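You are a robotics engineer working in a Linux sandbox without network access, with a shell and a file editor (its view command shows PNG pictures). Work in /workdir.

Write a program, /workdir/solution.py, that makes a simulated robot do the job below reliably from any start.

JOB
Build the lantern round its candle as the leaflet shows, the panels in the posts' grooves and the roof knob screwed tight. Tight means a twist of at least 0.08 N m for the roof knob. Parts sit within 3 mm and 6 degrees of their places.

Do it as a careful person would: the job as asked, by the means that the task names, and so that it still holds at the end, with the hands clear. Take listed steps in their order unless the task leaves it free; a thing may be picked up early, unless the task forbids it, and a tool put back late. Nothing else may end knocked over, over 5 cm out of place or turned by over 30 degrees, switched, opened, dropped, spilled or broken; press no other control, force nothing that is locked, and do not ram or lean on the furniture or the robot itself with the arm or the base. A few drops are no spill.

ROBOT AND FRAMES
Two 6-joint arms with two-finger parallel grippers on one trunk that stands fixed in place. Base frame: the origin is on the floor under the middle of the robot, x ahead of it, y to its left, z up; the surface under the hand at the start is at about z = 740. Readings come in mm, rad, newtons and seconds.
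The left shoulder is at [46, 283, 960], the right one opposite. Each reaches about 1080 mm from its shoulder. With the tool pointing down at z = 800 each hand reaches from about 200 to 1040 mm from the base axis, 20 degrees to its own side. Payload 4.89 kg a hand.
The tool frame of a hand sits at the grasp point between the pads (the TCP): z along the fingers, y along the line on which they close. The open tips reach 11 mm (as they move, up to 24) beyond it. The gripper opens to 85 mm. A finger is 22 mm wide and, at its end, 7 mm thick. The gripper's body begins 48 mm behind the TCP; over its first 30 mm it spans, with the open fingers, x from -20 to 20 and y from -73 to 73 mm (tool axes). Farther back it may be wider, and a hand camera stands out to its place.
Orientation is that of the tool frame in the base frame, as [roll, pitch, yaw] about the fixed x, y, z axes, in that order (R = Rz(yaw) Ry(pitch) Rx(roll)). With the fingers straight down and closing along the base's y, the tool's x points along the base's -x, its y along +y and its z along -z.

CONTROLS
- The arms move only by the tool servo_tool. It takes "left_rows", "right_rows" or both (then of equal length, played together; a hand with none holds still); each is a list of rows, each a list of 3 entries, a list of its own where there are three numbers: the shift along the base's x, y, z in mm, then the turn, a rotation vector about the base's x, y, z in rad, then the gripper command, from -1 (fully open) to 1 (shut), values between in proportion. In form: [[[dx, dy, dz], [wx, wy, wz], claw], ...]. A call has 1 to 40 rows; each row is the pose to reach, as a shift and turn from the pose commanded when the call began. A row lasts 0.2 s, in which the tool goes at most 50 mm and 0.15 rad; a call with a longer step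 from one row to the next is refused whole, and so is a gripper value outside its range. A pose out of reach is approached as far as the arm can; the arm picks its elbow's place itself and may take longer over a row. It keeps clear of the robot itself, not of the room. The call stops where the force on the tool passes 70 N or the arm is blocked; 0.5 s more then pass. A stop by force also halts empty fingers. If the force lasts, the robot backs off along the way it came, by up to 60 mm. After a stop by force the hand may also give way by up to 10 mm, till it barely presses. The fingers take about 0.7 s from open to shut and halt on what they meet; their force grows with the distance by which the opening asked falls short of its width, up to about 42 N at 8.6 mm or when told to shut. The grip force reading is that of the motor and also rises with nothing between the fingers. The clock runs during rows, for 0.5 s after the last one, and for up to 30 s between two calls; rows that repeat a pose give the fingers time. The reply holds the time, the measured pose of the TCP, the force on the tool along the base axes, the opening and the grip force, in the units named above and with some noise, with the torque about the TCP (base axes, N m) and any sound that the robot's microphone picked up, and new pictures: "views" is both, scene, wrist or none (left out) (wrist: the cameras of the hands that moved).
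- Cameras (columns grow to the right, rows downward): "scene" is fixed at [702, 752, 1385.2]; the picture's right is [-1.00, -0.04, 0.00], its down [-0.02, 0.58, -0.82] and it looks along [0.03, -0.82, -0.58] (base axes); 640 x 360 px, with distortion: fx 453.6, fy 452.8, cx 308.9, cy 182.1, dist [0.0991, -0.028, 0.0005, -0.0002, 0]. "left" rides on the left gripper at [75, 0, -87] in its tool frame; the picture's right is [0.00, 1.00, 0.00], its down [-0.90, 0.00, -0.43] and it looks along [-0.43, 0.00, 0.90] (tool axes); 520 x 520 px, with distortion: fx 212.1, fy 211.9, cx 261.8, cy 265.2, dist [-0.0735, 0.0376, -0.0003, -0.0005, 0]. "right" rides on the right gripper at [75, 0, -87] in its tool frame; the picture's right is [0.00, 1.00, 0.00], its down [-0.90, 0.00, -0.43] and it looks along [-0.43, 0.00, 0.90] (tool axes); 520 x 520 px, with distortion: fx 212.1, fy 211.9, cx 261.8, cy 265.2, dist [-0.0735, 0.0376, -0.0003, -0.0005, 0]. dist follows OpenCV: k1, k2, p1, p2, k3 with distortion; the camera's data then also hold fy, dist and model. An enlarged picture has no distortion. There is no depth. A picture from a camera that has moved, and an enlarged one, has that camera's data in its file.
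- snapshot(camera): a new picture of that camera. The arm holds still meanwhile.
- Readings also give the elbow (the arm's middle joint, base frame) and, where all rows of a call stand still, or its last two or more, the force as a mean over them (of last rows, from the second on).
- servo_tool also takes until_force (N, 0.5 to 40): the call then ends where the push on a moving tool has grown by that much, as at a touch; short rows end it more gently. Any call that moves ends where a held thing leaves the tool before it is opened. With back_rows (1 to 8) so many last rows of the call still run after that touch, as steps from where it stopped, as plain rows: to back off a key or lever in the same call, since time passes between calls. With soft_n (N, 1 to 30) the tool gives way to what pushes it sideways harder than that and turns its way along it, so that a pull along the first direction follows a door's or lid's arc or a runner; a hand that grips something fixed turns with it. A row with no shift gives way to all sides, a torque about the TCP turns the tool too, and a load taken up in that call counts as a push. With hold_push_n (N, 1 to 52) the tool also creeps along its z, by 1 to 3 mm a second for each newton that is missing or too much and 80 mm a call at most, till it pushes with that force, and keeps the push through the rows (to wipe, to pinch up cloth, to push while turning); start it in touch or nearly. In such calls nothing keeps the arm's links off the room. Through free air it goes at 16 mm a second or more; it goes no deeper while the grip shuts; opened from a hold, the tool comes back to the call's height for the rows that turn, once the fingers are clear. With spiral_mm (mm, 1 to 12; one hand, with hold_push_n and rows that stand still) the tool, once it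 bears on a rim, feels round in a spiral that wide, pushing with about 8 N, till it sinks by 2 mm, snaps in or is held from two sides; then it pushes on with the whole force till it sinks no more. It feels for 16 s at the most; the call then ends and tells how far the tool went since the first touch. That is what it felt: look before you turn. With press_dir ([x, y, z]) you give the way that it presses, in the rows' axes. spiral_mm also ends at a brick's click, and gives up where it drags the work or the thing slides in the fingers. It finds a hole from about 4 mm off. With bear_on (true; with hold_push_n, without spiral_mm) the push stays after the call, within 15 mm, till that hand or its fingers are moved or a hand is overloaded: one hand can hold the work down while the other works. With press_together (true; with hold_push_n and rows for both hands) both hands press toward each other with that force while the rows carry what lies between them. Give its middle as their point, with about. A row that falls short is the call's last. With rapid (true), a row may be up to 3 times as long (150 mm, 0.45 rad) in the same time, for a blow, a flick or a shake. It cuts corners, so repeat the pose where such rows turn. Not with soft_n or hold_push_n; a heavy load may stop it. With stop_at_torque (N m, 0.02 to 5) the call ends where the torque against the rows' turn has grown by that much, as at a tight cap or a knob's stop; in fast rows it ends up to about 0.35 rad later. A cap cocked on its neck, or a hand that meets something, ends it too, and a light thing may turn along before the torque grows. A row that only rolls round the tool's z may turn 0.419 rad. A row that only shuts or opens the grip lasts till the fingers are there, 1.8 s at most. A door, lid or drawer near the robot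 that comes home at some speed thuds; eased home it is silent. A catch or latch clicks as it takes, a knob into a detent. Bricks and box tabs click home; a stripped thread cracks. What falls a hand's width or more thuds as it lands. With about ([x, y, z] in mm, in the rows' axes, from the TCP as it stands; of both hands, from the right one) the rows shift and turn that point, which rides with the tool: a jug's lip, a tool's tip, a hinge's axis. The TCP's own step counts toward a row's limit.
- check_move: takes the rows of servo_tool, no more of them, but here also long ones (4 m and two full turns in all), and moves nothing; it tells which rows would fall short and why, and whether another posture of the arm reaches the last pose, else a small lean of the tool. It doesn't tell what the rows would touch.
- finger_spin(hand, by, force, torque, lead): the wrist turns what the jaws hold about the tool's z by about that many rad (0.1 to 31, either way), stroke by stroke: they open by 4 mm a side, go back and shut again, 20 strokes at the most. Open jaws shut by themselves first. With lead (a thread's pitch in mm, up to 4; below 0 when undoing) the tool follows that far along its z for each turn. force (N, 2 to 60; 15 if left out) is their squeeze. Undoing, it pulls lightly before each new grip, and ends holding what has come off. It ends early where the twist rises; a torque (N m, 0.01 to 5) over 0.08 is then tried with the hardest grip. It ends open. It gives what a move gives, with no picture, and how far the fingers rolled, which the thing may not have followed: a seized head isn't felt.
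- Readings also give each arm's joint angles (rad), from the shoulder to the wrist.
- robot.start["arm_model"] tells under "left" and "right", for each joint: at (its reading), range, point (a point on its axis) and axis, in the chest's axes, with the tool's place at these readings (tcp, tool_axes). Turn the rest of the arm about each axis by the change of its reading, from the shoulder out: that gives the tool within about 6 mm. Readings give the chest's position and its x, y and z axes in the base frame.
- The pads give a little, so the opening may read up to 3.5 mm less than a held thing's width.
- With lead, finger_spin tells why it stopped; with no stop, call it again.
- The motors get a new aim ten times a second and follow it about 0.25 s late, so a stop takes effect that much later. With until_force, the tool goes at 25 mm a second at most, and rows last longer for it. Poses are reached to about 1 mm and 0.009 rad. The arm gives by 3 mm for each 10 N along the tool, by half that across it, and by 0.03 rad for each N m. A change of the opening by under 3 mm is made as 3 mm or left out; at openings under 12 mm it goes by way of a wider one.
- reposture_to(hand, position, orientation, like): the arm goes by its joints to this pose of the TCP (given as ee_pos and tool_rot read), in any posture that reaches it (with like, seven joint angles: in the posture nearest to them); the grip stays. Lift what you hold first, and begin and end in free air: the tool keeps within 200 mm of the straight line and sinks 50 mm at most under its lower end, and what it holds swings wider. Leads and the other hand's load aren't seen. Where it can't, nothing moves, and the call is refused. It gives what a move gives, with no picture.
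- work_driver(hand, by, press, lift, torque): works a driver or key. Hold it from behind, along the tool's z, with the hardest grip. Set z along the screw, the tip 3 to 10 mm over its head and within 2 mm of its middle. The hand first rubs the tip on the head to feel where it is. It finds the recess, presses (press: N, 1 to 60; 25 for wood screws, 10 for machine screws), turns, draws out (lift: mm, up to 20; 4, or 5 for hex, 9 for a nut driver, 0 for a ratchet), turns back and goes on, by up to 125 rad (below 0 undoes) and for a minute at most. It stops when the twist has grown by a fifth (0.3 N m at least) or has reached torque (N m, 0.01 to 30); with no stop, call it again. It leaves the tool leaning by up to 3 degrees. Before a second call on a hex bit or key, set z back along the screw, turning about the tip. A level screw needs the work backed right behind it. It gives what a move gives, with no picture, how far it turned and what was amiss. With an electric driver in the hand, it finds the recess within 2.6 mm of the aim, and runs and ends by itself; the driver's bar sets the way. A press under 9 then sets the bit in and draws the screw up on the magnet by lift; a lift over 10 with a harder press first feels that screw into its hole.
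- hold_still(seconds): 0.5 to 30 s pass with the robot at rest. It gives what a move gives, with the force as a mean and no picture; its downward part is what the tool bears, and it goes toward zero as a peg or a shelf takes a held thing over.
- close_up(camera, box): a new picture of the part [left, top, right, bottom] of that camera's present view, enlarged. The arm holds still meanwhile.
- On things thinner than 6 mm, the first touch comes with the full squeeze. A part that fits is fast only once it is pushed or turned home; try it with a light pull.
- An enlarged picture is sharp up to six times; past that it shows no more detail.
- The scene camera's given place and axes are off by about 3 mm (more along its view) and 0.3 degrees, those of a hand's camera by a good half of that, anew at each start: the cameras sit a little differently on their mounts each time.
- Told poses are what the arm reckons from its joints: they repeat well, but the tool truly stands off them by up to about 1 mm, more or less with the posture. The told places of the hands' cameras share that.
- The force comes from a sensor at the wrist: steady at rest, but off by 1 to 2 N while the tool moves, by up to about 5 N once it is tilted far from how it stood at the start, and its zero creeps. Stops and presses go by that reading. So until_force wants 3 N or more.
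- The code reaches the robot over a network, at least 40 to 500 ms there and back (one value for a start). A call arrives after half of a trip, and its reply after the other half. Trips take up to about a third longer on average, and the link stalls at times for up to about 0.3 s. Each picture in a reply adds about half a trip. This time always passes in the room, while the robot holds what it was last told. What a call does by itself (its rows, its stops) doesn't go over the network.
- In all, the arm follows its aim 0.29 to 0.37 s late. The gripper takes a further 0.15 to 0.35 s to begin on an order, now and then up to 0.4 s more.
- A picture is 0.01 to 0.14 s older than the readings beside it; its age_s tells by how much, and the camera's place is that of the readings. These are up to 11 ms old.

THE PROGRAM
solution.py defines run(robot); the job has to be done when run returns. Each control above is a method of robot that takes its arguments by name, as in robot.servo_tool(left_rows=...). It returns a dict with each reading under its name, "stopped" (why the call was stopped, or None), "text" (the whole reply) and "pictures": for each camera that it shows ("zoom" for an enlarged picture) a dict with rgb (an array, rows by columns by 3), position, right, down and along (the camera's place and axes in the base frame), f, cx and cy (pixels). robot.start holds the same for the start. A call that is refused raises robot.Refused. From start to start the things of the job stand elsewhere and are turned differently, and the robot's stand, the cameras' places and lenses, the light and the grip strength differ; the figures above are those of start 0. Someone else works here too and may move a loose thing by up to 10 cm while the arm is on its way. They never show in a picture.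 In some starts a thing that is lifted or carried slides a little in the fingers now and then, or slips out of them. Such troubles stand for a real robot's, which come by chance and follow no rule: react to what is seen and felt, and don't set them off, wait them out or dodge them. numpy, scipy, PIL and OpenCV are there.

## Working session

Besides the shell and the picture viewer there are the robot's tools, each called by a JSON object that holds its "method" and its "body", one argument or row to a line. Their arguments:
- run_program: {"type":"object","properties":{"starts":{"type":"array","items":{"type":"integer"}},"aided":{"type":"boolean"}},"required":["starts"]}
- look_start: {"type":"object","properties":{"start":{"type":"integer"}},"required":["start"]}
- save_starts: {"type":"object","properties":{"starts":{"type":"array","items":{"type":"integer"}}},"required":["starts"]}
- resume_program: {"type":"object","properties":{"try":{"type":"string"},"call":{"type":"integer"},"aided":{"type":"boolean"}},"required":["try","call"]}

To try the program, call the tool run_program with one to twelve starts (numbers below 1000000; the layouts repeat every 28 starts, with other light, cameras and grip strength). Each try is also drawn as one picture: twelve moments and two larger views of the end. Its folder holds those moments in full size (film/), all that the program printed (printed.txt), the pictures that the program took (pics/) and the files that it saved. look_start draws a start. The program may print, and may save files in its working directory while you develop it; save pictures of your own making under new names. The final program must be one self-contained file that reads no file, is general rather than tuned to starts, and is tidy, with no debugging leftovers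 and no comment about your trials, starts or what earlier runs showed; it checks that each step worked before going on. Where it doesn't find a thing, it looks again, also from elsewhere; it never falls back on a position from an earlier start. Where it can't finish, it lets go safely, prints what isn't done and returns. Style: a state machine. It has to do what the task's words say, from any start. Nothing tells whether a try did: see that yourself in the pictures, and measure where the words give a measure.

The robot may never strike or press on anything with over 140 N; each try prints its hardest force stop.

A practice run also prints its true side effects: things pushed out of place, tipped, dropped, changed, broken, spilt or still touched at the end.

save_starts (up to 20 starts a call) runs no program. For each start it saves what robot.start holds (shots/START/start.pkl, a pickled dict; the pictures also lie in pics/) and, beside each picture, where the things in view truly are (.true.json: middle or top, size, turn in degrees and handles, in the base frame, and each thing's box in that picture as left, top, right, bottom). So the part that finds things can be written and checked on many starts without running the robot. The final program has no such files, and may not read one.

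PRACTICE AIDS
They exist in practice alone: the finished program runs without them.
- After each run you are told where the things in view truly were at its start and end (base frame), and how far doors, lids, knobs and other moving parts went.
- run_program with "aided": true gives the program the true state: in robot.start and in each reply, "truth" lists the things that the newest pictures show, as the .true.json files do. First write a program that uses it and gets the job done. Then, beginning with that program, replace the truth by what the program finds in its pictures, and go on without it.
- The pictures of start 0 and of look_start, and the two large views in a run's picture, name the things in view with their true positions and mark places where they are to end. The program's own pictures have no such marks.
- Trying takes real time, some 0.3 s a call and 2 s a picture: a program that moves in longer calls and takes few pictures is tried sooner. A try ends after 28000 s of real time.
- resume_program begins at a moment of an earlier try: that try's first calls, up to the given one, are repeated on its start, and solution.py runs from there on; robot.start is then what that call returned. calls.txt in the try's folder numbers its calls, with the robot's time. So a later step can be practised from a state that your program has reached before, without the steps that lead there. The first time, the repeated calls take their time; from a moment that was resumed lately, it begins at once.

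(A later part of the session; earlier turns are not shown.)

```bash
cd /workdir && sed -n '/def calibrate/,/def confirm/p' src/g_bench.py; for s in 71 73; do echo "#### $s"; awk '/==================== knob/{c++} c==1' runs/019_start$s/log.txt | cut -c1-220 | head -48; done
```

```text
    def calibrate(self, hand):
        """Works out, from four views of the base, how the camera sits on its gripper."""
        top = self.base.where @ pose(30 * Z)
        outline = carry(top, square(82, 0))
        sightings = []
        for yaw, lean in (0, -15), (0, 15), (-90 * hand.sign, 0), (80 * hand.sign, -30):
            self.face(hand, outline, hand.aiming(tool_pose(Z, yaw * DEG, lean * DEG), place_of(top), 300), BOARD_TOP + 160, self.built)
            view, others = hand.look(self.base.corners, 10), self.shapes(self.base)
            where, share = locate([view], BASE.shape, self.base.where, freedoms((3.5, 3.5, 2), (0, 0, 0.02)), others)
            if share < SURE:
                raise Trouble("the base is not where it was seen")
            where = refine([view], BASE.shape, where, freedoms((3, 3, 3), (0.003, 0.003, 0.02)), others)
            sightings.append((view.camera, inverse(view.camera) @ where @ pose(30 * Z)))

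        def misfit(values):
            mount, base = pose(values[:3], values[3:6]), pose(place_of(top) + values[6:9], values[9] * Z)
            errors = [values[:3] / 1.8, values[3:6] / 0.003]
            for camera, sighting in sightings:
                seen = camera @ mount @ sighting
                errors += [place_of(seen - base) / (0.25, 0.25, 0.45), turn_between(base, seen) / (0.004, 0.004, 0.001)]
            return np.concatenate(errors)

        values = least_squares(misfit, np.r_[np.zeros(9), yaw_of(top)]).x
        hand.mount, hand.offset, hand.calibrated = hand.mount @ pose(values[:3], values[3:6]), -values[8] * Z, True
        self.move_lantern(pose(place_of(self.base.where) + values[6:9] * (1, 1, 0), values[9] * Z))

    # Searching

    def vacant(self, kind, where):
        """Whether a thing could lie there: on or by the board, and not in another's place."""
        if self.board is None:
            return True
        footprint = carry(where, np.r_[kind.shape.skin, [Z]]) * (1, 1, 0) + (BOARD_TOP + 9) * Z
        gaps = [shape.gap(carry(inverse(place), footprint), 0.0, 1.0).min() for shape, place in self.known]
        return min(gaps) > -3 and (np.abs(place_of(inverse(self.board) @ where))[:2] < (215, 560)).all()

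    def judge(self, view, kind, guess):
        """The pose that fits best near a guess, and its support, counting less where little of it is in sight."""
        others = self.known
        where, share = self.fit_resting(view, kind, guess, 5.0 if kind.sides == ROUND else 3.0, others)
        if kind is POST:
            where, share = self.fit_grooves(view, where, others)[1]
        seen = view.sees(carry(where, kind.shape.skin + Z), others).mean()
        return where, share * min(1.0, seen / 0.4)

    def confirm(self, hand, kind, guess):
#### 71
==================== knob right [ 878.2 -396.9  775.2] yaw -40 lean 0 -> [ 825.4  -16.8 1013.2] yaw 40 lean 0
[427 t754 r1033] view_seat
    v141 lantern 0.79 n3 d[ 0.09 -0.25  0.  ] r[ 0.  0. -0.] at [825.65 -17.25 749.  ] y-0.5 t[0. 0.]
    v141 roof 0.62 n3 d[0.06 0.08 0.  ] r[0.  0.  0.1] at [825.55 -16.99 905.  ] y-0.7 t[0. 0.]
        TRUE candle [824.0, -16.0, 816.0] yaw -77.0 tilt 0 | off [-1.1  0.6 -1. ] 0.0 mine tilt 0.0
        TRUE panel [824.0, -74.0, 836.0] yaw 0.0 tilt 0 | off [-1.1  1.2 -0.5] 0.6 mine tilt 0.0
[430 t758 r1039] sight
    v142 knob 0.94 n2 d[0.28 0.35 0.  ] r[0. 0. 0.] at [ 878.5  -396.59  749.  ] y-80.0 t[0. 0.]
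[433 t763 r1044] pick
    v144 knob 0.97 n2 d[ 0.09 -0.28  0.  ] r[0. 0. 0.] at [ 878.59 -396.86  749.  ] y-80.0 t[0. 0.]
    v145 knob 0.89 n3 d[0.17 0.14 0.02] r[0. 0. 0.] at [ 878.08 -396.84  762.59] y-80.0 t[-0. -0.]
    v145 knob 0.84 n3 d[-0.46  0.63  1.65] r[0. 0. 0.] at [ 877.44 -396.34  764.22] y-80.0 t[-0. -0.]
        TRUE knob [878.0, -396.0, 776.0] yaw -113.0 tilt 0 | off [-0.2  1.   0.5] 0.0 mine tilt 0.0
[441 t775 r1052] bring
    v146 knob 0.69 n3 d[ 0.05 -0.01  0.02] r[0. 0. 0.] at [ 826.04  -17.22 1005.66] y-0.6 t[-1.9 -1.1]
    v146 knob 0.84 n3 d[-0.56 -0.43  1.36] r[0. 0. 0.] at [ 825.44  -17.64 1006.99] y-0.6 t[-1.9 -1.1]
    v146 knob 0.84 n3 d[-0.7  -0.53  1.57] r[0. 0. 0.] at [ 825.3   -17.74 1007.21] y-0.6 t[-1.9 -1.1]
    v146 lantern 0.85 n3 d[0.03 0.12 0.  ] r[ 0.   0.  -0.2] at [825.68 -17.13 749.  ] y-0.7 t[0. 0.]
        TRUE knob [825.0, -17.0, 1019.0] yaw -34.0 tilt 2 | off [-0.   0.8 -1. ] 0.0 mine tilt 2.1
[444 t781 r1059] enter
    v147 knob 0.93 n3 d[-0.12  0.04  0.17] r[0. 0. 0.] at [825.31 -16.82 994.36] y-0.6 t[-0.   0.4]
    v147 knob 0.91 n3 d[-0.33 -0.16  0.57] r[0. 0. 0.] at [825.11 -17.01 994.75] y-0.6 t[-0.   0.4]
    v147 lantern 0.75 n3 d[0.14 0.09 0.  ] r[0.  0.  0.3] at [825.82 -17.04 749.  ] y-0.4 t[0. 0.]
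        TRUE knob [826.0, -15.0, 1006.0] yaw -34.0 tilt 0 | off [ 0.5  1.6 -1.3] 0.0 mine tilt 0.4
      feel 9.5 STOP rel [-0.07  0.03  2.18] y-0.2 t[-0.2 -0.2] F[-0.9  0.4 -0.6] T[-0.13 -0.14 -0.02]
    v148 knob 0.84 n3 d[-0.03 -0.12  0.08] r[0. 0. 0.] at [825.88 -16.74 992.74] y-0.6 t[-0.1 -0.3]
    v148 knob 0.82 n3 d[-0.13 -0.2   0.27] r[0. 0. 0.] at [825.77 -16.82 992.93] y-0.6 t[-0.1 -0.3]
    v148 lantern 0.45 n3 d[1.1 0.8 0. ] r[0.  0.  0.8] at [826.92 -16.24 749.  ] y0.4 t[0. 0.]
        TRUE dish [825.0, -16.0, 781.0] yaw -163.0 tilt 0 | off [-1.6 -0.2 -0.5] 0.0 mine tilt 0.0
        TRUE candle [824.0, -16.0, 816.0] yaw -77.0 tilt 0 | off [-2.4 -0.4 -1. ] 0.0 mine tilt 0.0
        TRUE post [882.0, -75.0, 831.0] yaw 90.0 tilt 0 | off [-2.8 -0.8  0. ] 1.3 mine tilt 0.0
        TRUE post [766.0, -74.0, 831.0] yaw 0.0 tilt 0 | off [-2.7  0.8  0. ] -0.3 mine tilt 0.0
        TRUE panel [767.0, -15.0, 836.0] yaw 89.0 tilt 0 | off [-1.4  1.3 -0.5] -1.2 mine tilt 0.0
        TRUE post [883.0, 41.0, 831.0] yaw 179.0 tilt 0 | off [-1. -1.  0.] -2.3 mine tilt 0.0
        TRUE panel [824.0, -74.0, 836.0] yaw 0.0 tilt 0 | off [-3.3  0.2 -0.5] -0.3 mine tilt 0.0
        TRUE top frame [825.0, -16.0, 904.0] yaw -91.0 tilt 0 | off [-1.5  0.4  0. ] -1.3 mine tilt 0.0
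        TRUE roof [826.0, -15.0, 952.0] yaw -91.0 tilt 0 | off [-0.8  1.   4.3] -1.2 mine tilt 0.0
        TRUE dome [826.0, -16.0, 978.0] yaw 33.0 tilt 0 | off [-0.5  0.   4. ] 0.0 mine tilt 0.0
        TRUE knob [826.0, -16.0, 1004.0] yaw -33.0 tilt 0 | off [ 0.2  0.7 -1.7] 0.0 mine tilt 0.3
        TRUE base [825.0, -17.0, 764.0] yaw -91.0 tilt 0 | off [-1.9 -0.8  0. ] -1.4 mine tilt 0.0
      feel 9.5 STOP rel [ 0.35 -0.13  2.4 ] y-0.0 t[-0.2 -0.2] F[-0.5  0.3 -0.4] T[-0.12 -0.09 -0.02]
    v149 knob 0.82 n3 d[-0.03 -0.04  0.07] r[0. 0. 0.] at [826.91 -16.41 992.7 ] y0.4 t[-0.  -0.2]
    v149 knob 0.82 n3 d[-0.12 -0.12  0.24] r[0. 0. 0.] at [826.82 -16.49 992.87] y0.4 t[-0.  -0.2]
    v149 knob 0.82 n3 d[-0.14 -0.14  0.29] r[0. 0. 0.] at [826.8  -16.51 992.91] y0.4 t[-0.  -0.2]
    v149 lantern 0.46 n3 d[1.02 0.16 0.  ] r[0.  0.  0.1] at [827.94 -16.08 749.  ] y0.4 t[0. 0.]
        TRUE dish [825.0, -16.0, 781.0] yaw -163.0 tilt 0 | off [-2.6 -0.3 -0.5] 0.0 mine tilt 0.0
        TRUE candle [825.0, -16.0, 816.0] yaw -77.0 tilt 0 | off [-2.4 -0.6 -1. ] 0.0 mine tilt 0.0
        TRUE post [767.0, 42.0, 831.0] yaw -90.0 tilt 0 | off [-2.1  0.5  0. ] 0.0 mine tilt 0.0
#### 73
==================== knob right [ 739.2 -291.9  775.2] yaw -40 lean 0 -> [ 775.1   34.4 1013.2] yaw 60 lean 0
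[428 t813 r1078] view_seat
    v141 lantern 0.65 n3 d[-0.15  0.1   0.  ] r[ 0.   0.  -0.1] at [775.06  35.4  749.  ] y-0.0 t[0. 0.]
    v141 roof 0.60 n3 d[ 0.15 -0.09  0.  ] r[0.  0.  0.1] at [775.06  34.37 905.  ] y-0.0 t[0. 0.]
[431 t819 r1085] sight
    v142 knob 0.87 n2 d[-0.12  0.12  0.  ] r[0. 0. 0.] at [ 739.03 -291.81  749.  ] y-100.0 t[0. 0.]
[434 t825 r1093] pick
    v144 knob 0.98 n2 d[ 0.33 -0.03  0.  ] r[0. 0. 0.] at [ 739.36 -291.84  749.  ] y-100.0 t[0. 0.]
    v145 knob 0.95 n3 d[0.06 0.25 0.24] r[0. 0. 0.] at [ 739.22 -291.73  762.97] y-100.0 t[0. 0.]
    v145 knob 0.94 n3 d[-0.17  0.47  0.74] r[0. 0. 0.] at [ 738.99 -291.51  763.47] y-100.0 t[0. 0.]
        TRUE knob [739.0, -292.0, 776.0] yaw 85.0 tilt 0 | off [-0.4 -0.3 -0.1] 0.0 mine tilt 0.0
[442 t839 r1104] bring
    v146 knob 0.80 n3 d[ 0.   -0.01  0.02] r[0. 0. 0.] at [ 775.38   34.55 1006.14] y-0.2 t[-0.2 -0.1]
    v146 knob 0.99 n3 d[-0.29 -0.43  1.15] r[0. 0. 0.] at [ 775.08   34.13 1007.27] y-0.2 t[-0.2 -0.1]
    v146 lantern 0.81 n3 d[0.01 0.04 0.  ] r[ 0.   0.  -0.6] at [775.08  35.43 749.  ] y-0.6 t[0. 0.]
        TRUE post [833.0, -23.0, 831.0] yaw 90.0 tilt 0 | off [0.7 0.7 0. ] 2.1 mine tilt 0.0
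        TRUE panel [776.0, -23.0, 836.0] yaw -180.0 tilt 0 | off [ 1.6 -0.1 -0.5] 0.6 mine tilt 0.0
        TRUE knob [775.0, 34.0, 1019.0] yaw -175.0 tilt 0 | off [ 0.1 -0.1 -1.2] 0.0 mine tilt 0.2
[445 t845 r1112] enter
    v147 knob 0.94 n3 d[-0.08 -0.05  0.08] r[0. 0. 0.] at [774.97  33.96 994.87] y-0.2 t[-0.3 -0.1]
    v147 knob 0.95 n3 d[-0.29 -0.32  0.71] r[0. 0. 0.] at [774.77  33.69 995.5 ] y-0.2 t[-0.3 -0.1]
    v147 lantern 0.66 n3 d[-0.05 -0.01  0.  ] r[ 0.  0. -0.] at [775.03  35.42 749.  ] y-0.6 t[0. 0.]
        TRUE knob [775.0, 34.0, 1006.0] yaw -175.0 tilt 0 | off [ 0.1  0.  -1.6] 0.0 mine tilt 0.3
      feel 9.5 STOP rel [0.74 0.07 1.95] y-0.1 t[0.2 0.2] F[ 0.2 -1.6  1.3] T[0.23 0.08 0.01]
    v148 knob 0.91 n3 d[-0.03 -0.11 -0.16] r[0. 0. 0.] at [775.67  34.26 992.42] y-0.7 t[0.2 0.1]
    v148 knob 0.97 n3 d[-0.2  -0.35  0.58] r[0. 0. 0.] at [775.51  34.01 993.16] y-0.7 t[0.2 0.1]
    v148 lantern 0.43 n3 d[ 0.72 -0.03  0.  ] r[ 0.   0.  -0.2] at [775.75  35.4  749.  ] y-0.8 t[0. 0.]
        TRUE post [833.0, -23.0, 831.0] yaw 90.0 tilt 0 | off [0.2 0.9 0. ] 2.3 mine tilt 0.0
        TRUE panel [775.0, 93.0, 836.0] yaw -180.0 tilt 0 | off [-2.2  0.3 -0.5] 0.6 mine tilt 0.0
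        TRUE roof [776.0, 35.0, 952.0] yaw -90.0 tilt 0 | off [0.3 0.6 4.3] 0.8 mine tilt 0.0
        TRUE dome [776.0, 35.0, 978.0] yaw -41.0 tilt 0 | off [0.4 0.1 4. ] 0.0 mine tilt 0.0
        TRUE knob [776.0, 35.0, 1004.0] yaw -176.0 tilt 0 | off [ 0.4  0.8 -2.3] 0.0 mine tilt 0.3
      feel 9.5 STOP rel [-0.17 -0.24  2.19] y0.1 t[0.1 0.1] F[-0.8 -1.2  0.3] T[ 0.19 -0.1   0.03]
    v149 knob 0.92 n3 d[-0.02 -0.04  0.03] r[0. 0. 0.] at [775.51  34.26 992.89] y-0.7 t[0.2 0.2]
    v149 knob 0.92 n3 d[-0.03 -0.05  0.05] r[0. 0. 0.] at [775.49  34.26 992.91] y-0.7 t[0.2 0.2]
    v149 lantern 0.46 n3 d[0.   0.26 0.  ] r[ 0.   0.  -0.1] at [775.75  35.66 749.  ] y-0.9 t[0. 0.]
        TRUE roof [776.0, 35.0, 952.0] yaw -90.0 tilt 0 | off [0.3 0.4 4.3] 0.9 mine tilt 0.0
      feel 9.5 STOP rel [-0.08  0.31  2.11] y0.2 t[0.2 0.2] F[-0.9 -1.4  1.1] T[ 0.2  -0.06  0.04]
    v150 knob 0.94 n3 d[ 0.   -0.03  0.07] r[0. 0. 0.] at [775.9   34.92 993.51] y-0.7 t[0.2 0.1]
    v150 knob 0.94 n3 d[-0.06 -0.06  0.16] r[0. 0. 0.] at [775.84  34.89 993.6 ] y-0.7 t[0.2 0.1]
    v150 lantern 0.46 n3 d[0.35 0.66 0.  ] r[ 0.   0.  -0.1] at [776.11  36.31 749.  ] y-1.0 t[0. 0.]
        TRUE candle [776.0, 36.0, 816.0] yaw -6.0 tilt 0 | off [-1.3 -0.7 -1. ] 0.0 mine tilt 0.0
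        TRUE post [717.0, 93.0, 831.0] yaw -90.0 tilt 0 | off [-1.6 -1.6  0. ] 1.3 mine tilt 0.0
        TRUE panel [717.0, 35.0, 836.0] yaw 90.0 tilt 0 | off [-0.1 -2.  -0.5] 0.8 mine tilt 0.0
        TRUE post [833.0, -23.0, 831.0] yaw 90.0 tilt 0 | off [0.1 0.3 0. ] 2.5 mine tilt 0.0
        TRUE post [717.0, -23.0, 831.0] yaw 0.0 tilt 0 | off [ 0.2 -2.1  0. ] 1.3 mine tilt 0.0
        TRUE panel [775.0, 93.0, 836.0] yaw -180.0 tilt 0 | off [-2.8 -0.6 -0.5] 0.9 mine tilt 0.0
        TRUE post [833.0, 93.0, 831.0] yaw -180.0 tilt 0 | off [-2.   0.3  0. ] 0.1 mine tilt 0.0
```

```bash
cd /workdir && for d in runs/018_* runs/017_* runs/019_start77 runs/019_start83 runs/019_start62 runs/019_start80 runs/019_start78 runs/019_start56; do echo "#### $d"; awk '/==================== knob/{c++} c==1' $d/log.txt | grep -E "feel|TRUE knob|tighten|knob [01]\." | cut -c1-160 | head -16; done 2>&1 | head -230
```

```text
#### runs/018_start60
    v152 knob 0.90 n2 d[0.62 0.18 0.  ] r[0. 0. 0.] at [ 729.04 -364.16  749.  ] y-100.0 t[0. 0.]
    v154 knob 0.91 n2 d[-0.1  -0.05  0.  ] r[0. 0. 0.] at [ 728.94 -364.21  749.  ] y-100.0 t[0. 0.]
    v155 knob 0.90 n6 d[ 0.48  0.41 -0.29] r[-0. -0.  0.] at [ 729.17 -364.25  762.94] y-100.1 t[0. 0.]
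    v155 knob 0.92 n6 d[ 0.79  0.07 -0.97] r[-0.1 -0.1  0. ] at [ 729.49 -364.6   762.27] y-100.1 t[-0.   0.1]
        TRUE knob [728.0, -364.0, 776.0] yaw -83.0 tilt 0 | off [-1.2  0.   0.1] 0.0 mine tilt 0.0
    v156 knob 0.90 n6 d[ 0.02  0.11 -0.23] r[ 0. -0.  0.] at [ 775.46  -64.96 1005.65] y0.0 t[0.1 0. ]
    v156 knob 0.87 n6 d[ 0.3   0.46 -0.88] r[ 0.1 -0.1 -0. ] at [ 775.76  -64.58 1005.  ] y0.0 t[-0.  -0.1]
        TRUE knob [775.0, -66.0, 1019.0] yaw 17.0 tilt 0 | off [-0.2 -1.   0.2] 0.0 mine tilt 0.1
    v157 knob 0.89 n6 d[ 0.11  0.1  -0.17] r[-0. -0. -0.] at [775.18 -65.06 994.25] y0.0 t[0.1 0. ]
    v157 knob 0.92 n6 d[ 0.26  0.33 -0.59] r[ 0. -0. -0.] at [775.34 -64.82 993.83] y0.0 t[ 0.1 -0. ]
        TRUE knob [775.0, -66.0, 1008.0] yaw 17.0 tilt 0 | off [-0.1 -1.1  0.8] 0.0 mine tilt 0.1
      feel 9.5 STOP rel [ 0.04  0.25 -0.67] y0.1 t[ 0.1 -0. ] F[0.2 0.4 0.3] T[-0.01  0.04  0.02]
      feel 6.5 STOP rel [-0.06  0.35 -0.67] y0.1 t[ 0.1 -0. ] F[0.2 0.3 0.3] T[0.01 0.   0.01]
[465 t834 r1255] tighten
    v158 knob 0.92 n2 d[ 1.49 -0.16 -0.  ] r[0. 0. 0.] at [776.46 -65.15 981.  ] y0.0 t[0. 0.]
    v158 knob 0.57 n2 d[-0.89  0.18  0.  ] r[0. 0. 0.] at [774.03 -64.45 986.33] y0.1 t[ 0.1 -0. ]
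#### runs/018_start63
    v157 knob 0.97 n2 d[0.81 0.56 0.  ] r[0. 0. 0.] at [ 830.04 -588.69  749.  ] y-80.0 t[-0.  0.]
    v159 knob 0.78 n2 d[ 0.14 -0.01  0.  ] r[0. 0. 0.] at [ 830.17 -588.7   749.  ] y-80.0 t[-0.  0.]
    v160 knob 0.89 n6 d[0.65 0.13 0.03] r[-0. -0.  0.] at [ 830.95 -588.73  763.39] y-80.0 t[-0.1  0.1]
    v160 knob 0.89 n6 d[0.66 0.11 0.  ] r[-0.1 -0.1  0. ] at [ 830.98 -588.77  763.36] y-80.0 t[-0.2  0.2]
        TRUE knob [829.0, -588.0, 777.0] yaw -167.0 tilt 0 | off [-1.8  0.6  0.6] 0.0 mine tilt 0.0
    v161 knob 0.85 n6 d[ 0.03  0.04 -0.13] r[-0. -0. -0.] at [ 774.62 -165.08 1006.18] y-0.4 t[ 0.1 -0.1]
    v161 knob 0.85 n6 d[ 0.19  0.14 -0.39] r[ 0.1 -0.1 -0. ] at [ 774.8  -164.97 1005.93] y-0.4 t[ 0.  -0.1]
        TRUE knob [774.0, -166.0, 1020.0] yaw -87.0 tilt 0 | off [-0.7 -0.8  0.8] 0.0 mine tilt 0.2
    v162 knob 0.90 n6 d[ 0.01  0.02 -0.02] r[-0. -0. -0.] at [ 774.65 -165.65  993.76] y0.1 t[-0.2  0.4]
    v162 knob 0.91 n6 d[ 0.03  0.03 -0.05] r[ 0.  -0.1 -0. ] at [ 774.68 -165.62  993.73] y0.1 t[-0.2  0.3]
        TRUE knob [774.0, -166.0, 1007.0] yaw -87.0 tilt 0 | off [-0.6 -0.5  0.2] 0.0 mine tilt 0.3
      feel 9.5 STOP rel [0.52 0.67 0.8 ] y0.0 t[-0.1  0.3] F[ 0.  -0.2 -2.1] T[ 0.09  0.02 -0.03]
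      feel 7.3 STOP rel [ 0.21  0.69 -0.1 ] y0.0 t[-0.   0.2] F[ 0.5 -0.1  0.4] T[ 0.11  0.03 -0.01]
[483 t954 r1364] tighten
    v163 knob 0.95 n2 d[ 1.12  0.18 -0.  ] r[0. 0. 0.] at [ 775.81 -165.76  981.  ] y0.1 t[0. 0.]
    v163 knob 0.54 n2 d[-0.19  2.1  -0.  ] r[0. 0. 0.] at [ 774.7  -163.15  986.9 ] y0.1 t[-0.   0.2]
#### runs/018_start65
    v157 knob 0.89 n2 d[0.32 0.1  0.  ] r[0. 0. 0.] at [ 738.72 -362.25  749.  ] y-100.0 t[0. 0.]
    v159 knob 0.89 n2 d[ 0.4  -0.03  0.  ] r[0. 0. 0.] at [ 739.12 -362.28  749.  ] y-100.0 t[0. 0.]
    v160 knob 0.92 n6 d[ 0.32 -0.01 -0.12] r[-0. -0.  0.] at [ 739.74 -362.05  762.19] y-99.9 t[-0.  0.]
    v160 knob 0.94 n6 d[ 0.48 -0.16 -0.42] r[-0.1 -0.1  0. ] at [ 739.92 -362.22  761.89] y-99.9 t[-0.1  0.1]
        TRUE knob [739.0, -362.0, 776.0] yaw -25.0 tilt 0 | off [-0.6  0.1  0.7] 0.0 mine tilt 0.0
    v161 knob 0.86 n6 d[ 0.02  0.09 -0.13] r[-0. -0. -0.] at [ 773.88  -65.09 1005.69] y-0.0 t[ 0.2 -0.2]
    v161 knob 0.83 n6 d[ 0.13  0.24 -0.38] r[ 0.1 -0.1 -0. ] at [ 774.    -64.92 1005.43] y-0.0 t[ 0.1 -0.2]
        TRUE knob [774.0, -66.0, 1020.0] yaw 75.0 tilt 0 | off [-0.  -0.8  1.4] 0.0 mine tilt 0.2
    v162 knob 0.93 n6 d[ 0.07  0.05 -0.09] r[ 0. -0.  0.] at [774.26 -66.   994.16] y-0.1 t[ 0.2 -0.1]
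    v162 knob 0.93 n6 d[ 0.1   0.13 -0.2 ] r[ 0.1 -0.1 -0. ] at [774.3  -65.9  994.05] y-0.1 t[ 0.1 -0.2]
        TRUE knob [775.0, -67.0, 1008.0] yaw 75.0 tilt 0 | off [ 0.6 -0.9  0.8] 0.0 mine tilt 0.1
      feel 9.5 STOP rel [-0.06  0.34 -0.42] y-0.1 t[ 0.1 -0.1] F[-0.2  0.1  1. ] T[ 0.07 -0.11  0.  ]
      feel 6.5 STOP rel [ 0.04  0.34 -0.42] y-0.1 t[ 0.1 -0.1] F[-0.4 -0.2  0.6] T[ 0.08 -0.12  0.  ]
[489 t854 r1301] tighten
    v163 knob 0.90 n2 d[ 0.93  0.23 -0.  ] r[0. 0. 0.] at [775.01 -65.05 981.  ] y-0.0 t[0. 0.]
    v163 knob 0.48 n2 d[-1.79  0.63  0.  ] r[0. 0. 0.] at [772.33 -64.3  986.58] y-0.1 t[ 0.1 -0.1]
#### runs/018_start66
    v180 knob 0.91 n2 d[0.5  0.58 0.  ] r[0. 0. 0.] at [ 822.96 -335.84  749.  ] y-100.0 t[0. 0.]
    v182 knob 0.94 n2 d[ 0.19 -0.07  0.  ] r[0. 0. 0.] at [ 823.16 -335.91  749.  ] y-100.0 t[0. 0.]
    v183 knob 0.90 n6 d[ 0.36  0.13 -0.24] r[-0.  -0.1 -0. ] at [ 823.41 -335.67  762.94] y-100.1 t[-0.1  0. ]
    v183 knob 0.94 n6 d[ 0.61 -0.11 -0.73] r[-0.1 -0.1 -0. ] at [ 823.68 -335.92  762.45] y-100.1 t[-0.1  0.1]
        TRUE knob [823.0, -336.0, 776.0] yaw 64.0 tilt 0 | off [-0.7 -0.1  0.6] 0.0 mine tilt 0.1
    v184 knob 0.82 n6 d[-0.03  0.08 -0.08] r[ 0. -0.  0.] at [ 774.22   34.72 1005.5 ] y0.1 t[ 0.2 -0.2]
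    v184 knob 0.82 n6 d[ 0.05  0.16 -0.24] r[ 0.1 -0.1  0. ] at [ 774.32   34.83 1005.34] y0.1 t[ 0.1 -0.3]
    v184 knob 0.97 n6 d[-0.78 -1.25  1.26] r[ 9.2 -5.3  0. ] at [ 774.87   35.82 1007.2 ] y0.1 t[-5.1 -9.3]
        TRUE knob [774.0, 33.0, 1019.0] yaw 165.0 tilt 0 | off [-0.2 -2.   0.3] 0.0 mine tilt 0.3
    v185 knob 0.93 n6 d[-0.    0.04  0.01] r[ 0. -0.  0.] at [774.36  34.44 994.41] y0.1 t[ 0.2 -0.2]
    v185 knob 0.91 n6 d[-0.01  0.02  0.03] r[ 0.1 -0.   0. ] at [774.36  34.44 994.44] y0.1 t[ 0.1 -0.2]
        TRUE knob [774.0, 33.0, 1008.0] yaw 165.0 tilt 0 | off [-0.3 -1.4  0.7] 0.0 mine tilt 0.3
      feel 9.5 STOP rel [0.18 0.05 0.14] y0.3 t[ 0.2 -0.2] F[-1.1  2.3 -2.8] T[-0.26 -0.15 -0.03]
      feel 6.6 STOP rel [ 0.28  0.15 -0.66] y0.3 t[ 0.2 -0.2] F[-0.5  2.1 -0.3] T[-0.26 -0.08 -0.04]
[500 t950 r1396] tighten
    v186 knob 0.89 n2 d[ 1.14  0.06 -0.  ] r[0. 0. 0.] at [775.24  34.81 981.  ] y-0.2 t[0. 0.]
#### runs/018_start67
    v148 knob 0.93 n2 d[0.24 0.23 0.  ] r[0. 0. 0.] at [ 850.24 -318.47  749.  ] y-100.0 t[0. 0.]
    v150 knob 0.88 n2 d[ 0.31 -0.35  0.  ] r[0. 0. 0.] at [ 850.56 -318.81  749.  ] y-100.0 t[0. 0.]
    v151 knob 0.91 n6 d[ 0.2   0.22 -0.21] r[-0. -0. -0.] at [ 850.82 -319.05  763.49] y-100.0 t[ 0.  -0.1]
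    v151 knob 0.89 n6 d[ 0.39  0.03 -0.59] r[-0.1 -0.1 -0. ] at [ 851.02 -319.25  763.11] y-100.0 t[-0. -0.]
        TRUE knob [851.0, -318.0, 777.0] yaw 11.0 tilt 0 | off [0.2 0.9 0.5] 0.0 mine tilt 0.1
    v152 knob 0.87 n6 d[ 0.09  0.12 -0.25] r[ 0. -0. -0.] at [ 773.8    34.59 1005.93] y0.6 t[0.2 0.1]
    v152 knob 0.87 n6 d[ 0.3   0.42 -0.76] r[ 0.1 -0.1 -0. ] at [ 774.02   34.91 1005.41] y0.5 t[0.2 0. ]
        TRUE knob [774.0, 34.0, 1020.0] yaw 112.0 tilt 0 | off [ 0.2 -0.7  1. ] 0.0 mine tilt 0.3
    v153 knob 0.88 n6 d[ 0.02  0.08 -0.05] r[ 0. -0. -0.] at [774.08  33.98 994.  ] y-0.1 t[-0.2 -0.4]
    v153 knob 0.91 n6 d[ 0.1   0.16 -0.21] r[ 0.1 -0.  -0. ] at [774.16  34.07 993.84] y-0.1 t[-0.2 -0.5]
        TRUE knob [774.0, 34.0, 1007.0] yaw 111.0 tilt 0 | off [-0.   0.1  0. ] 0.0 mine tilt 0.4
      feel 9.5 STOP rel [-0.05 -0.02  2.45] y-0.5 t[0.1 0.2] F[0.7 0.3 0.9] T[-0.02  0.12  0.03]
    v154 knob 0.94 n6 d[ 0.01  0.04 -0.07] r[ 0. -0. -0.] at [773.83  33.98 994.34] y0.8 t[0.1 0.1]
    v154 knob 0.95 n6 d[ 0.09  0.13 -0.24] r[ 0.1 -0.1 -0. ] at [773.92  34.09 994.16] y0.8 t[0.1 0. ]
        TRUE knob [774.0, 34.0, 1008.0] yaw 112.0 tilt 0 | off [0.1 0.  0.7] 0.0 mine tilt 0.2
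      feel 9.5 STOP rel [-0.33  0.03  1.91] y-0.3 t[ 0.1 -0.3] F[0.4 0.7 1.1] T[-0.01 -0.01  0.03]
#### runs/018_start69
    v142 knob 1.00 n2 d[-0.5   0.17  0.  ] r[0. 0. 0.] at [ 940.32 -298.37  749.  ] y-100.0 t[0. 0.]
    v144 knob 0.84 n2 d[ 0.17 -0.24  0.  ] r[0. 0. 0.] at [ 940.49 -298.61  749.  ] y-100.0 t[0. 0.]
    v145 knob 0.87 n6 d[ 0.22  0.   -0.18] r[-0. -0. -0.] at [ 940.76 -298.49  762.98] y-100.1 t[-0.1 -0. ]
    v145 knob 0.88 n6 d[ 0.4  -0.16 -0.52] r[-0.1 -0.1 -0. ] at [ 940.96 -298.67  762.64] y-100.1 t[-0.2  0.1]
        TRUE knob [940.0, -298.0, 776.0] yaw -44.0 tilt 0 | off [-0.7  0.4  0.2] 0.0 mine tilt 0.0
    v146 knob 0.81 n6 d[ 0.09  0.1  -0.23] r[ 0. -0. -0.] at [ 774.67   34.21 1005.53] y-0.3 t[0.1 0.1]
    v146 knob 0.81 n6 d[ 0.26  0.38 -0.71] r[ 0.1 -0.1 -0. ] at [ 774.85   34.53 1005.06] y-0.3 t[-0.  0.]
    v146 knob 1.00 n6 d[-0.44 -0.82  0.8 ] r[ 9.4 -5.5 -0. ] at [ 775.46   35.58 1006.82] y-0.3 t[-5.4 -9.2]
        TRUE knob [774.0, 34.0, 1019.0] yaw 56.0 tilt 0 | off [-0.3  0.6 -0.8] 0.0 mine tilt 10.8
    v147 knob 1.00 n6 d[-0.02 -0.02  0.12] r[ 0. -0. -0.] at [773.68  34.84 994.75] y-0.0 t[-3.4 -5.8]
        TRUE knob [773.0, 34.0, 1007.0] yaw 56.0 tilt 4 | off [ 0.   0.4 -0.7] 0.0 mine tilt 6.7
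      feel 9.5 STOP rel [0.33 0.11 3.56] y0.2 t[-2.8 -4.9] F[ 0.2  0.6 -2.5] T[-0.02  0.03  0.01]
    v148 knob 1.00 n6 d[-0.02 -0.   -0.01] r[ 0. -0. -0.] at [774.54  34.25 993.6 ] y0.0 t[-2.9 -5. ]
        TRUE knob [774.0, 33.0, 1006.0] yaw 56.0 tilt 0 | off [-0.  -0.1 -0.6] 0.0 mine tilt 5.7
      feel 9.5 STOP rel [-1.27 -0.34  1.02] y-0.4 t[-3.2 -4.8] F[0.4 0.7 0.8] T[0.01 0.   0.01]
      feel 7.5 STOP rel [-1.53 -0.46  1.02] y-0.3 t[-3.3 -4.7] F[0.6 0.6 1.2] T[ 0.01 -0.03  0.02]
#### runs/018_start70
    v174 knob 0.98 n2 d[0.84 0.63 0.  ] r[0. 0. 0.] at [ 732.85 -268.97  749.  ] y-20.0 t[0. 0.]
    v176 knob 0.90 n2 d[0.18 0.42 0.  ] r[0. 0. 0.] at [ 733.03 -268.55  749.  ] y-20.0 t[0. 0.]
    v177 knob 0.92 n6 d[ 0.18  0.18 -0.19] r[ 0. -0. -0.] at [ 733.02 -268.23  762.97] y-20.1 t[-0. -0.]
    v177 knob 0.93 n6 d[ 0.37  0.35 -0.56] r[ 0.1 -0.1  0. ] at [ 733.22 -268.04  762.6 ] y-20.1 t[-0.1 -0.1]
        TRUE knob [733.0, -269.0, 776.0] yaw 113.0 tilt 0 | off [-0.2 -0.7  0.1] 0.0 mine tilt 0.0
    v178 knob 0.83 n6 d[ 0.02 -0.01 -0.32] r[ 0. -0. -0.] at [ 774.49   33.83 1005.23] y-0.0 t[0.1 0.2]
    v178 knob 0.81 n6 d[ 0.27  0.4  -1.06] r[ 0.1 -0.1 -0. ] at [ 774.76   34.27 1004.5 ] y-0.0 t[0.  0.1]
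    v178 knob 1.00 n6 d[-0.5  -0.93  0.65] r[ 9.4 -5.4 -0. ] at [ 775.33   35.26 1006.42] y-0.0 t[-5.3 -9.1]
        TRUE knob [774.0, 33.0, 1019.0] yaw 132.0 tilt 1 | off [ 0.2 -0.2 -0.6] 0.0 mine tilt 10.7
    v179 knob 1.00 n6 d[-0.03  0.02  0.11] r[ 0. -0. -0.] at [773.77  34.64 994.89] y-0.1 t[-2.8 -4.8]
        TRUE knob [774.0, 33.0, 1007.0] yaw 132.0 tilt 5 | off [ 0.7 -0.4 -0.7] 0.0 mine tilt 5.7
      feel 9.5 STOP rel [-0.24 -0.64  4.85] y0.3 t[-2.6 -4.5] F[-1.5  1.8  1. ] T[-0.22 -0.21  0.  ]
    v180 knob 1.00 n6 d[-0.01 -0.04  0.05] r[ 0. -0. -0.] at [772.64  33.71 992.71] y0.5 t[-2.8 -3.8]
        TRUE knob [772.0, 33.0, 1005.0] yaw 133.0 tilt 6 | off [ 0.   0.1 -0.6] 0.0 mine tilt 4.8
      feel 9.5 STOP rel [-1.01 -0.92  5.31] y0.4 t[-2.8 -3.9] F[-1.   0.7  1.1] T[-0.12 -0.14  0.01]
    v181 knob 1.00 n6 d[-0.02 -0.01  0.07] r[ 0. -0. -0.] at [772.66  33.58 992.25] y0.5 t[-2.7 -3.8]
#### runs/018_start75
    v146 knob 0.94 n2 d[0.14 0.82 0.  ] r[0. 0. 0.] at [ 785.09 -399.46  749.  ] y-100.0 t[0. 0.]
    v148 knob 0.93 n2 d[ 0.5  -0.12  0.  ] r[0. 0. 0.] at [ 785.59 -399.57  749.  ] y-100.0 t[0. 0.]
    v149 knob 0.91 n6 d[-0.04 -0.16 -0.19] r[-0.1  0.  -0. ] at [ 785.46 -399.64  762.1 ] y-100.0 t[0.1 0.1]
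    v149 knob 0.94 n6 d[ 0.1  -0.33 -0.47] r[-0.1 -0.1 -0. ] at [ 785.62 -399.82  761.82] y-100.0 t[-0.   0.1]
        TRUE knob [785.0, -400.0, 775.0] yaw 139.0 tilt 0 | off [-0.6 -0.3 -0.1] 0.0 mine tilt 0.1
    v150 knob 0.82 n6 d[ 0.1   0.06 -0.19] r[ 0. -0.  0.] at [ 775.65   35.19 1005.67] y-0.3 t[0.1 0.1]
    v150 knob 0.83 n6 d[ 0.25  0.27 -0.54] r[ 0.1 -0.1 -0. ] at [ 775.81   35.43 1005.32] y-0.3 t[-0. -0.]
    v150 knob 1.00 n6 d[-0.49 -0.93  0.78] r[ 9.3 -5.5 -0. ] at [ 776.43   36.54 1006.95] y-0.3 t[-5.3 -9.1]
        TRUE knob [776.0, 34.0, 1019.0] yaw -121.0 tilt 0 | off [ 0.9 -0.7 -0.8] 0.0 mine tilt 10.6
    v151 knob 1.00 n6 d[-0.04 -0.01  0.09] r[ 0. -0. -0.] at [775.39  35.49 994.35] y-0.3 t[-3.5 -5.6]
        TRUE knob [775.0, 34.0, 1007.0] yaw -121.0 tilt 4 | off [ 0.3 -0.4 -0.3] 0.0 mine tilt 6.7
      feel 9.5 STOP rel [-0.17 -0.2   4.99] y-0.3 t[-3.  -4.6] F[ 0.3 -0.9  0.9] T[0.13 0.07 0.01]
    v152 knob 1.00 n6 d[ 0.01 -0.04  0.04] r[ 0. -0. -0.] at [774.34  34.4  992.65] y0.2 t[-3.  -4.1]
        TRUE knob [774.0, 33.0, 1005.0] yaw -120.0 tilt 6 | off [ 0.4 -0.4 -0.6] 0.0 mine tilt 5.1
      feel 9.5 STOP rel [-1.44 -0.48  5.34] y0.2 t[-3.  -4.2] F[ 0.  -1.   0.8] T[0.17 0.   0.02]
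    v153 knob 0.98 n6 d[-0.02 -0.01  0.05] r[ 0. -0. -0.] at [773.89  34.37 992.38] y0.2 t[-3.  -4.1]
#### runs/018_start81
    v170 knob 0.92 n2 d[0.93 0.   0.  ] r[0. 0. 0.] at [ 677.23 -468.53  749.  ] y-80.0 t[-0.  0.]
    v172 knob 0.89 n2 d[0.12 0.2  0.  ] r[0. 0. 0.] at [ 677.34 -468.33  749.  ] y-80.0 t[-0.  0.]
    v173 knob 0.91 n6 d[ 0.2  -0.17 -0.26] r[-0. -0. -0.] at [ 677.55 -468.31  762.79] y-79.9 t[-0.  0.]
    v173 knob 0.91 n6 d[ 0.5  -0.51 -0.89] r[-0.1 -0.1 -0. ] at [ 677.86 -468.66  762.16] y-79.9 t[-0.1  0.1]
        TRUE knob [676.0, -468.0, 776.0] yaw 83.0 tilt 0 | off [-1.7  0.3  0. ] 0.0 mine tilt 0.0
    v174 knob 0.87 n6 d[ 0.11  0.08 -0.25] r[ 0. -0. -0.] at [ 775.42 -164.92 1006.04] y-0.1 t[-0.2  0.1]
    v174 knob 0.83 n6 d[ 0.59  0.34 -1.01] r[ 0.1 -0.1 -0. ] at [ 775.92 -164.64 1005.29] y-0.1 t[-0.3  0. ]
        TRUE knob [774.0, -166.0, 1019.0] yaw 162.0 tilt 0 | off [-1.2 -1.2  0. ] 0.0 mine tilt 0.2
    v175 knob 0.90 n6 d[ 0.14  0.07 -0.17] r[-0. -0. -0.] at [ 775.51 -164.7   993.98] y0.4 t[ 0.2 -0.3]
    v175 knob 0.86 n6 d[ 0.33  0.21 -0.5 ] r[ 0.1 -0.1 -0. ] at [ 775.72 -164.54  993.65] y0.4 t[ 0.1 -0.4]
        TRUE knob [775.0, -165.0, 1007.0] yaw 163.0 tilt 0 | off [-0.6 -0.1  0.1] 0.0 mine tilt 0.3
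      feel 9.5 STOP rel [-0.05  0.39 -0.1 ] y-0.2 t[ 0.1 -0.2] F[-0.9 -0.3  2. ] T[ 0.02 -0.12 -0.01]
      feel 6.5 STOP rel [-0.05  0.49 -0.2 ] y-0.2 t[ 0.1 -0.2] F[-0.4 -0.5  1.7] T[ 0.04 -0.08 -0.01]
[497 t857 r1362] tighten
    v176 knob 0.90 n2 d[ 0.67  0.06 -0.  ] r[0. 0. 0.] at [ 776.17 -164.83  981.  ] y0.7 t[0. 0.]
    v176 knob 0.54 n2 d[-0.73  2.15 -0.  ] r[0. 0. 0.] at [ 774.72 -162.26  986.8 ] y0.5 t[ 0.1 -0.2]
#### runs/018_start82
    v151 knob 0.90 n2 d[0.36 0.38 0.  ] r[0. 0. 0.] at [ 749.04 -478.82  749.  ] y-80.0 t[-0.  0.]
    v153 knob 0.92 n2 d[-0.29 -0.14  0.  ] r[0. 0. 0.] at [ 748.75 -478.95  749.  ] y-80.0 t[-0.  0.]
    v154 knob 0.96 n6 d[0.69 0.13 0.02] r[-0. -0.  0.] at [ 749.23 -478.6   762.63] y-80.0 t[-0.1 -0.1]
    v154 knob 0.97 n6 d[ 0.7   0.09 -0.01] r[-0.1 -0.1  0. ] at [ 749.25 -478.65  762.6 ] y-80.0 t[-0.1 -0. ]
        TRUE knob [748.0, -478.0, 776.0] yaw 166.0 tilt 0 | off [-1.4  0.7  0.2] 0.0 mine tilt 0.0
    v155 knob 0.83 n6 d[ 0.09  0.04 -0.13] r[ 0. -0. -0.] at [ 776.37  -65.59 1005.89] y0.3 t[-0.4 -0.1]
    v155 knob 0.79 n6 d[ 0.24  0.16 -0.41] r[ 0.1 -0.1 -0. ] at [ 776.54  -65.44 1005.6 ] y0.3 t[-0.5 -0.2]
    v155 knob 1.00 n6 d[-0.84 -0.72  1.01] r[ 6.7 -7.9 -0. ] at [ 777.37  -64.71 1007.39] y0.3 t[-8.3 -6.7]
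        TRUE knob [776.0, -66.0, 1019.0] yaw -113.0 tilt 1 | off [ 0.5  0.2 -1.3] 0.0 mine tilt 10.6
    v156 knob 1.00 n6 d[-0.02  0.    0.14] r[-0. -0. -0.] at [775.76 -65.24 994.69] y-0.1 t[ 0.1 -0.1]
        TRUE knob [776.0, -65.0, 1007.0] yaw -113.0 tilt 10 | off [ 0.2  0.3 -0.7] 0.0 mine tilt 0.1
      feel 9.5 STOP rel [ 0.23 -0.13  1.07] y0.1 t[ 0.1 -0. ] F[-0.6 -0.4 -1.3] T[ 0.07 -0.09  0.04]
      feel 7.6 STOP rel [ 0.13 -0.13  1.07] y0.1 t[ 0.1 -0. ] F[-0.4 -0.4  0.3] T[ 0.05 -0.09  0.03]
[461 t785 r1293] tighten
    v157 knob 0.99 n2 d[-0.84 -1.31  0.  ] r[0. 0. 0.] at [775.28 -65.91 981.  ] y-0.2 t[0. 0.]
    v157 knob 0.53 n2 d[-1.49 -0.39  0.  ] r[0. 0. 0.] at [774.76 -65.13 988.07] y-0.1 t[ 0.1 -0. ]
#### runs/017_start0
#### runs/017_start31
    v165 knob 0.94 n2 d[0.91 0.6  0.  ] r[0. 0. 0.] at [ 832.84 -426.04  749.  ] y-80.0 t[-0.  0.]
    v167 knob 0.89 n2 d[-0.09 -0.12  0.  ] r[0. 0. 0.] at [ 832.76 -426.17  749.  ] y-80.0 t[-0.  0.]
    v168 knob 0.89 n6 d[ 0.37  0.28 -0.1 ] r[-0. -0. -0.] at [ 833.2  -425.85  763.18] y-80.1 t[-0.1  0.1]
        TRUE knob [832.0, -426.0, 776.0] yaw -153.0 tilt 0 | off [-1.1 -0.2 -0.2] 0.0 mine tilt 0.0
    v169 knob 0.89 n6 d[ 0.13 -0.04 -0.1 ] r[ 0. -0. -0.] at [ 825.59  -14.54 1006.04] y-0.0 t[-1.9 -1.1]
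        TRUE knob [824.0, -16.0, 1019.0] yaw -73.0 tilt 2 | off [-1.  -1.2  0.1] 0.0 mine tilt 2.1
    v170 knob 0.89 n3 d[-0.21  0.24 -0.06] r[0. 0. 0.] at [825.   -14.56 993.88] y-0.3 t[-0.1  0.3]
        TRUE knob [825.0, -16.0, 1007.0] yaw -73.0 tilt 1 | off [-0.  -1.4  0. ] 0.0 mine tilt 0.3
      feel 9.5 STOP rel [-0.36 -0.1   0.05] y-0.0 t[-0.1  0.2] F[1.1 0.  0.9] T[0.04 0.06 0.03]
      feel 6.5 STOP rel [-0.36 -0.1   0.05] y-0.0 t[-0.1  0.2] F[0.9 0.2 0.9] T[-0.02  0.03  0.03]
[479 t888 r1060] tighten
        TRUE knob [825.0, -16.0, 995.0] yaw 121.0 tilt 0 | off [ 0.6 -0.8 -5. ] 0.0 mine tilt 0.2
        TRUE knob [825.0, -15.0, 994.0] yaw 149.0 tilt 0 | off [ 0.6  0.2 -6. ] 0.0 mine tilt 0.2
    v174 knob 0.90 n2 d[ 0.95 -0.15 -0.  ] r[0. 0. 0.] at [825.68 -15.35 981.  ] y-0.2 t[0. 0.]
#### runs/017_start34
#### runs/017_start35
#### runs/017_start36
    v159 knob 0.90 n2 d[-0.15 -0.17  0.  ] r[0. 0. 0.] at [ 849.33 -489.92  749.  ] y-80.0 t[-0.  0.]
    v161 knob 0.90 n2 d[ 0.21 -0.03  0.  ] r[0. 0. 0.] at [ 849.54 -489.94  749.  ] y-80.0 t[-0.  0.]
    v162 knob 0.94 n6 d[ 0.01  0.65 -0.16] r[ 0.  -0.1  0. ] at [ 849.35 -489.75  762.99] y-79.9 t[-0. -0.]
        TRUE knob [848.0, -490.0, 776.0] yaw 116.0 tilt 0 | off [-1.5 -0.3  0. ] 0.0 mine tilt 0.1
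    v163 knob 0.83 n6 d[-0.08  0.11 -0.09] r[-0.  0. -0.] at [ 775.58  -63.64 1005.91] y0.1 t[0.2 0.1]
        TRUE knob [775.0, -65.0, 1019.0] yaw -164.0 tilt 0 | off [-0.8 -1.4  0.1] 0.0 mine tilt 0.2
    v164 knob 0.92 n3 d[-0.    0.01 -0.02] r[0. 0. 0.] at [775.7  -63.72 994.1 ] y0.1 t[0.2 0.1]
        TRUE knob [775.0, -65.0, 1007.0] yaw -164.0 tilt 0 | off [-0.7 -1.4 -0. ] 0.0 mine tilt 0.2
      feel 9.5 STOP rel [0.2  0.32 0.01] y0.1 t[0.2 0.1] F[-0.4  0.7  2.1] T[-0.08 -0.06  0.  ]
      feel 6.5 STOP rel [0.2  0.32 0.01] y0.1 t[0.2 0.1] F[-0.5  0.1  2.1] T[ 0.02 -0.08  0.  ]
[463 t857 r1024] tighten
        TRUE knob [776.0, -64.0, 995.0] yaw 27.0 tilt 0 | off [ 0.7 -1.  -5. ] 0.0 mine tilt 0.2
        TRUE knob [776.0, -64.0, 994.0] yaw 60.0 tilt 0 | off [ 0.7 -1.  -6. ] 0.0 mine tilt 0.2
    v168 knob 0.93 n2 d[ 1.62 -0.81 -0.  ] r[0. 0. 0.] at [776.72 -64.18 981.  ] y-0.1 t[0. 0.]
#### runs/019_start77
    v139 knob 0.90 n2 d[0.62 0.05 0.  ] r[0. 0. 0.] at [ 797.15 -566.62  749.  ] y-100.0 t[0. 0.]
    v141 knob 0.98 n2 d[0.04 0.24 0.  ] r[0. 0. 0.] at [ 797.19 -566.39  749.  ] y-100.0 t[0. 0.]
    v142 knob 0.95 n3 d[0.34 0.04 0.2 ] r[0. 0. 0.] at [ 797.37 -566.11  762.53] y-100.0 t[-0.1  0.1]
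    v142 knob 0.97 n3 d[-0.28  0.62  1.9 ] r[0. 0. 0.] at [ 796.75 -565.54  764.23] y-100.0 t[-0.1  0.1]
        TRUE knob [797.0, -566.0, 776.0] yaw 84.0 tilt 0 | off [-0.4  0.   0.3] 0.0 mine tilt 0.1
    v143 knob 0.83 n3 d[ 0.04 -0.02 -0.02] r[0. 0. 0.] at [ 774.37 -166.09 1005.98] y-0.6 t[-0.1 -0.1]
    v143 knob 0.81 n3 d[-0.34 -0.67  1.62] r[0. 0. 0.] at [ 773.99 -166.73 1007.62] y-0.6 t[-0.1 -0.1]
    v143 knob 0.77 n3 d[-0.45 -0.89  1.97] r[0. 0. 0.] at [ 773.88 -166.95 1007.97] y-0.6 t[-0.1 -0.1]
        TRUE knob [774.0, -166.0, 1019.0] yaw -177.0 tilt 0 | off [-0.4 -0.1  0. ] 0.0 mine tilt 0.1
    v144 knob 0.93 n3 d[-0.03 -0.03  0.03] r[0. 0. 0.] at [ 774.71 -165.91  993.9 ] y-0.6 t[-0.1 -0.1]
    v144 knob 0.89 n3 d[-0.53 -0.84  2.  ] r[0. 0. 0.] at [ 774.21 -166.72  995.87] y-0.6 t[-0.1 -0.1]
        TRUE knob [775.0, -166.0, 1007.0] yaw -177.0 tilt 0 | off [ 0.4 -0.   0.1] 0.0 mine tilt 0.1
      feel 9.5 STOP rel [0.25 0.49 0.36] y0.0 t[-0.1 -0.1] F[ 0.6 -0.2  0.8] T[0.03 0.09 0.02]
      feel 6.9 STOP rel [0.25 0.49 0.36] y0.0 t[-0.1 -0.1] F[ 0.8 -0.1  0.8] T[0.02 0.09 0.02]
[448 t824 r1115] tighten
    v145 knob 1.00 n2 d[ 0.08 -0.03 -0.  ] r[0. 0. 0.] at [ 774.83 -165.48  981.  ] y-0.6 t[0. 0.]
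#### runs/019_start83
    v151 knob 0.87 n2 d[0.15 0.02 0.  ] r[0. 0. 0.] at [ 764.21 -360.14  749.  ] y-100.0 t[0. 0.]
    v153 knob 0.98 n2 d[-0.11  0.04  0.  ] r[0. 0. 0.] at [ 764.1 -360.1  749. ] y-100.0 t[0. 0.]
    v154 knob 0.97 n3 d[ 0.45 -0.3   0.21] r[0. 0. 0.] at [ 764.46 -360.11  762.68] y-99.9 t[-0.1  0. ]
        TRUE knob [764.0, -360.0, 776.0] yaw 157.0 tilt 0 | off [-0.3  0.1  0.2] 0.0 mine tilt 0.0
    v155 knob 0.85 n3 d[ 0.11  0.02 -0.09] r[0. 0. 0.] at [ 775.42  -66.41 1006.25] y0.2 t[ 0.  -0.2]
    v155 knob 0.85 n3 d[-0.37 -0.58  1.54] r[0. 0. 0.] at [ 774.94  -67.01 1007.88] y0.2 t[ 0.  -0.2]
        TRUE knob [775.0, -67.0, 1019.0] yaw -103.0 tilt 0 | off [-0.5 -0.6 -0.2] 0.0 mine tilt 0.2
    v156 knob 0.95 n3 d[-0.06  0.01  0.08] r[0. 0. 0.] at [775.44 -66.29 994.12] y0.2 t[ 0.  -0.2]
    v156 knob 0.90 n3 d[-0.42 -0.78  1.89] r[0. 0. 0.] at [775.08 -67.08 995.94] y0.2 t[ 0.  -0.2]
```

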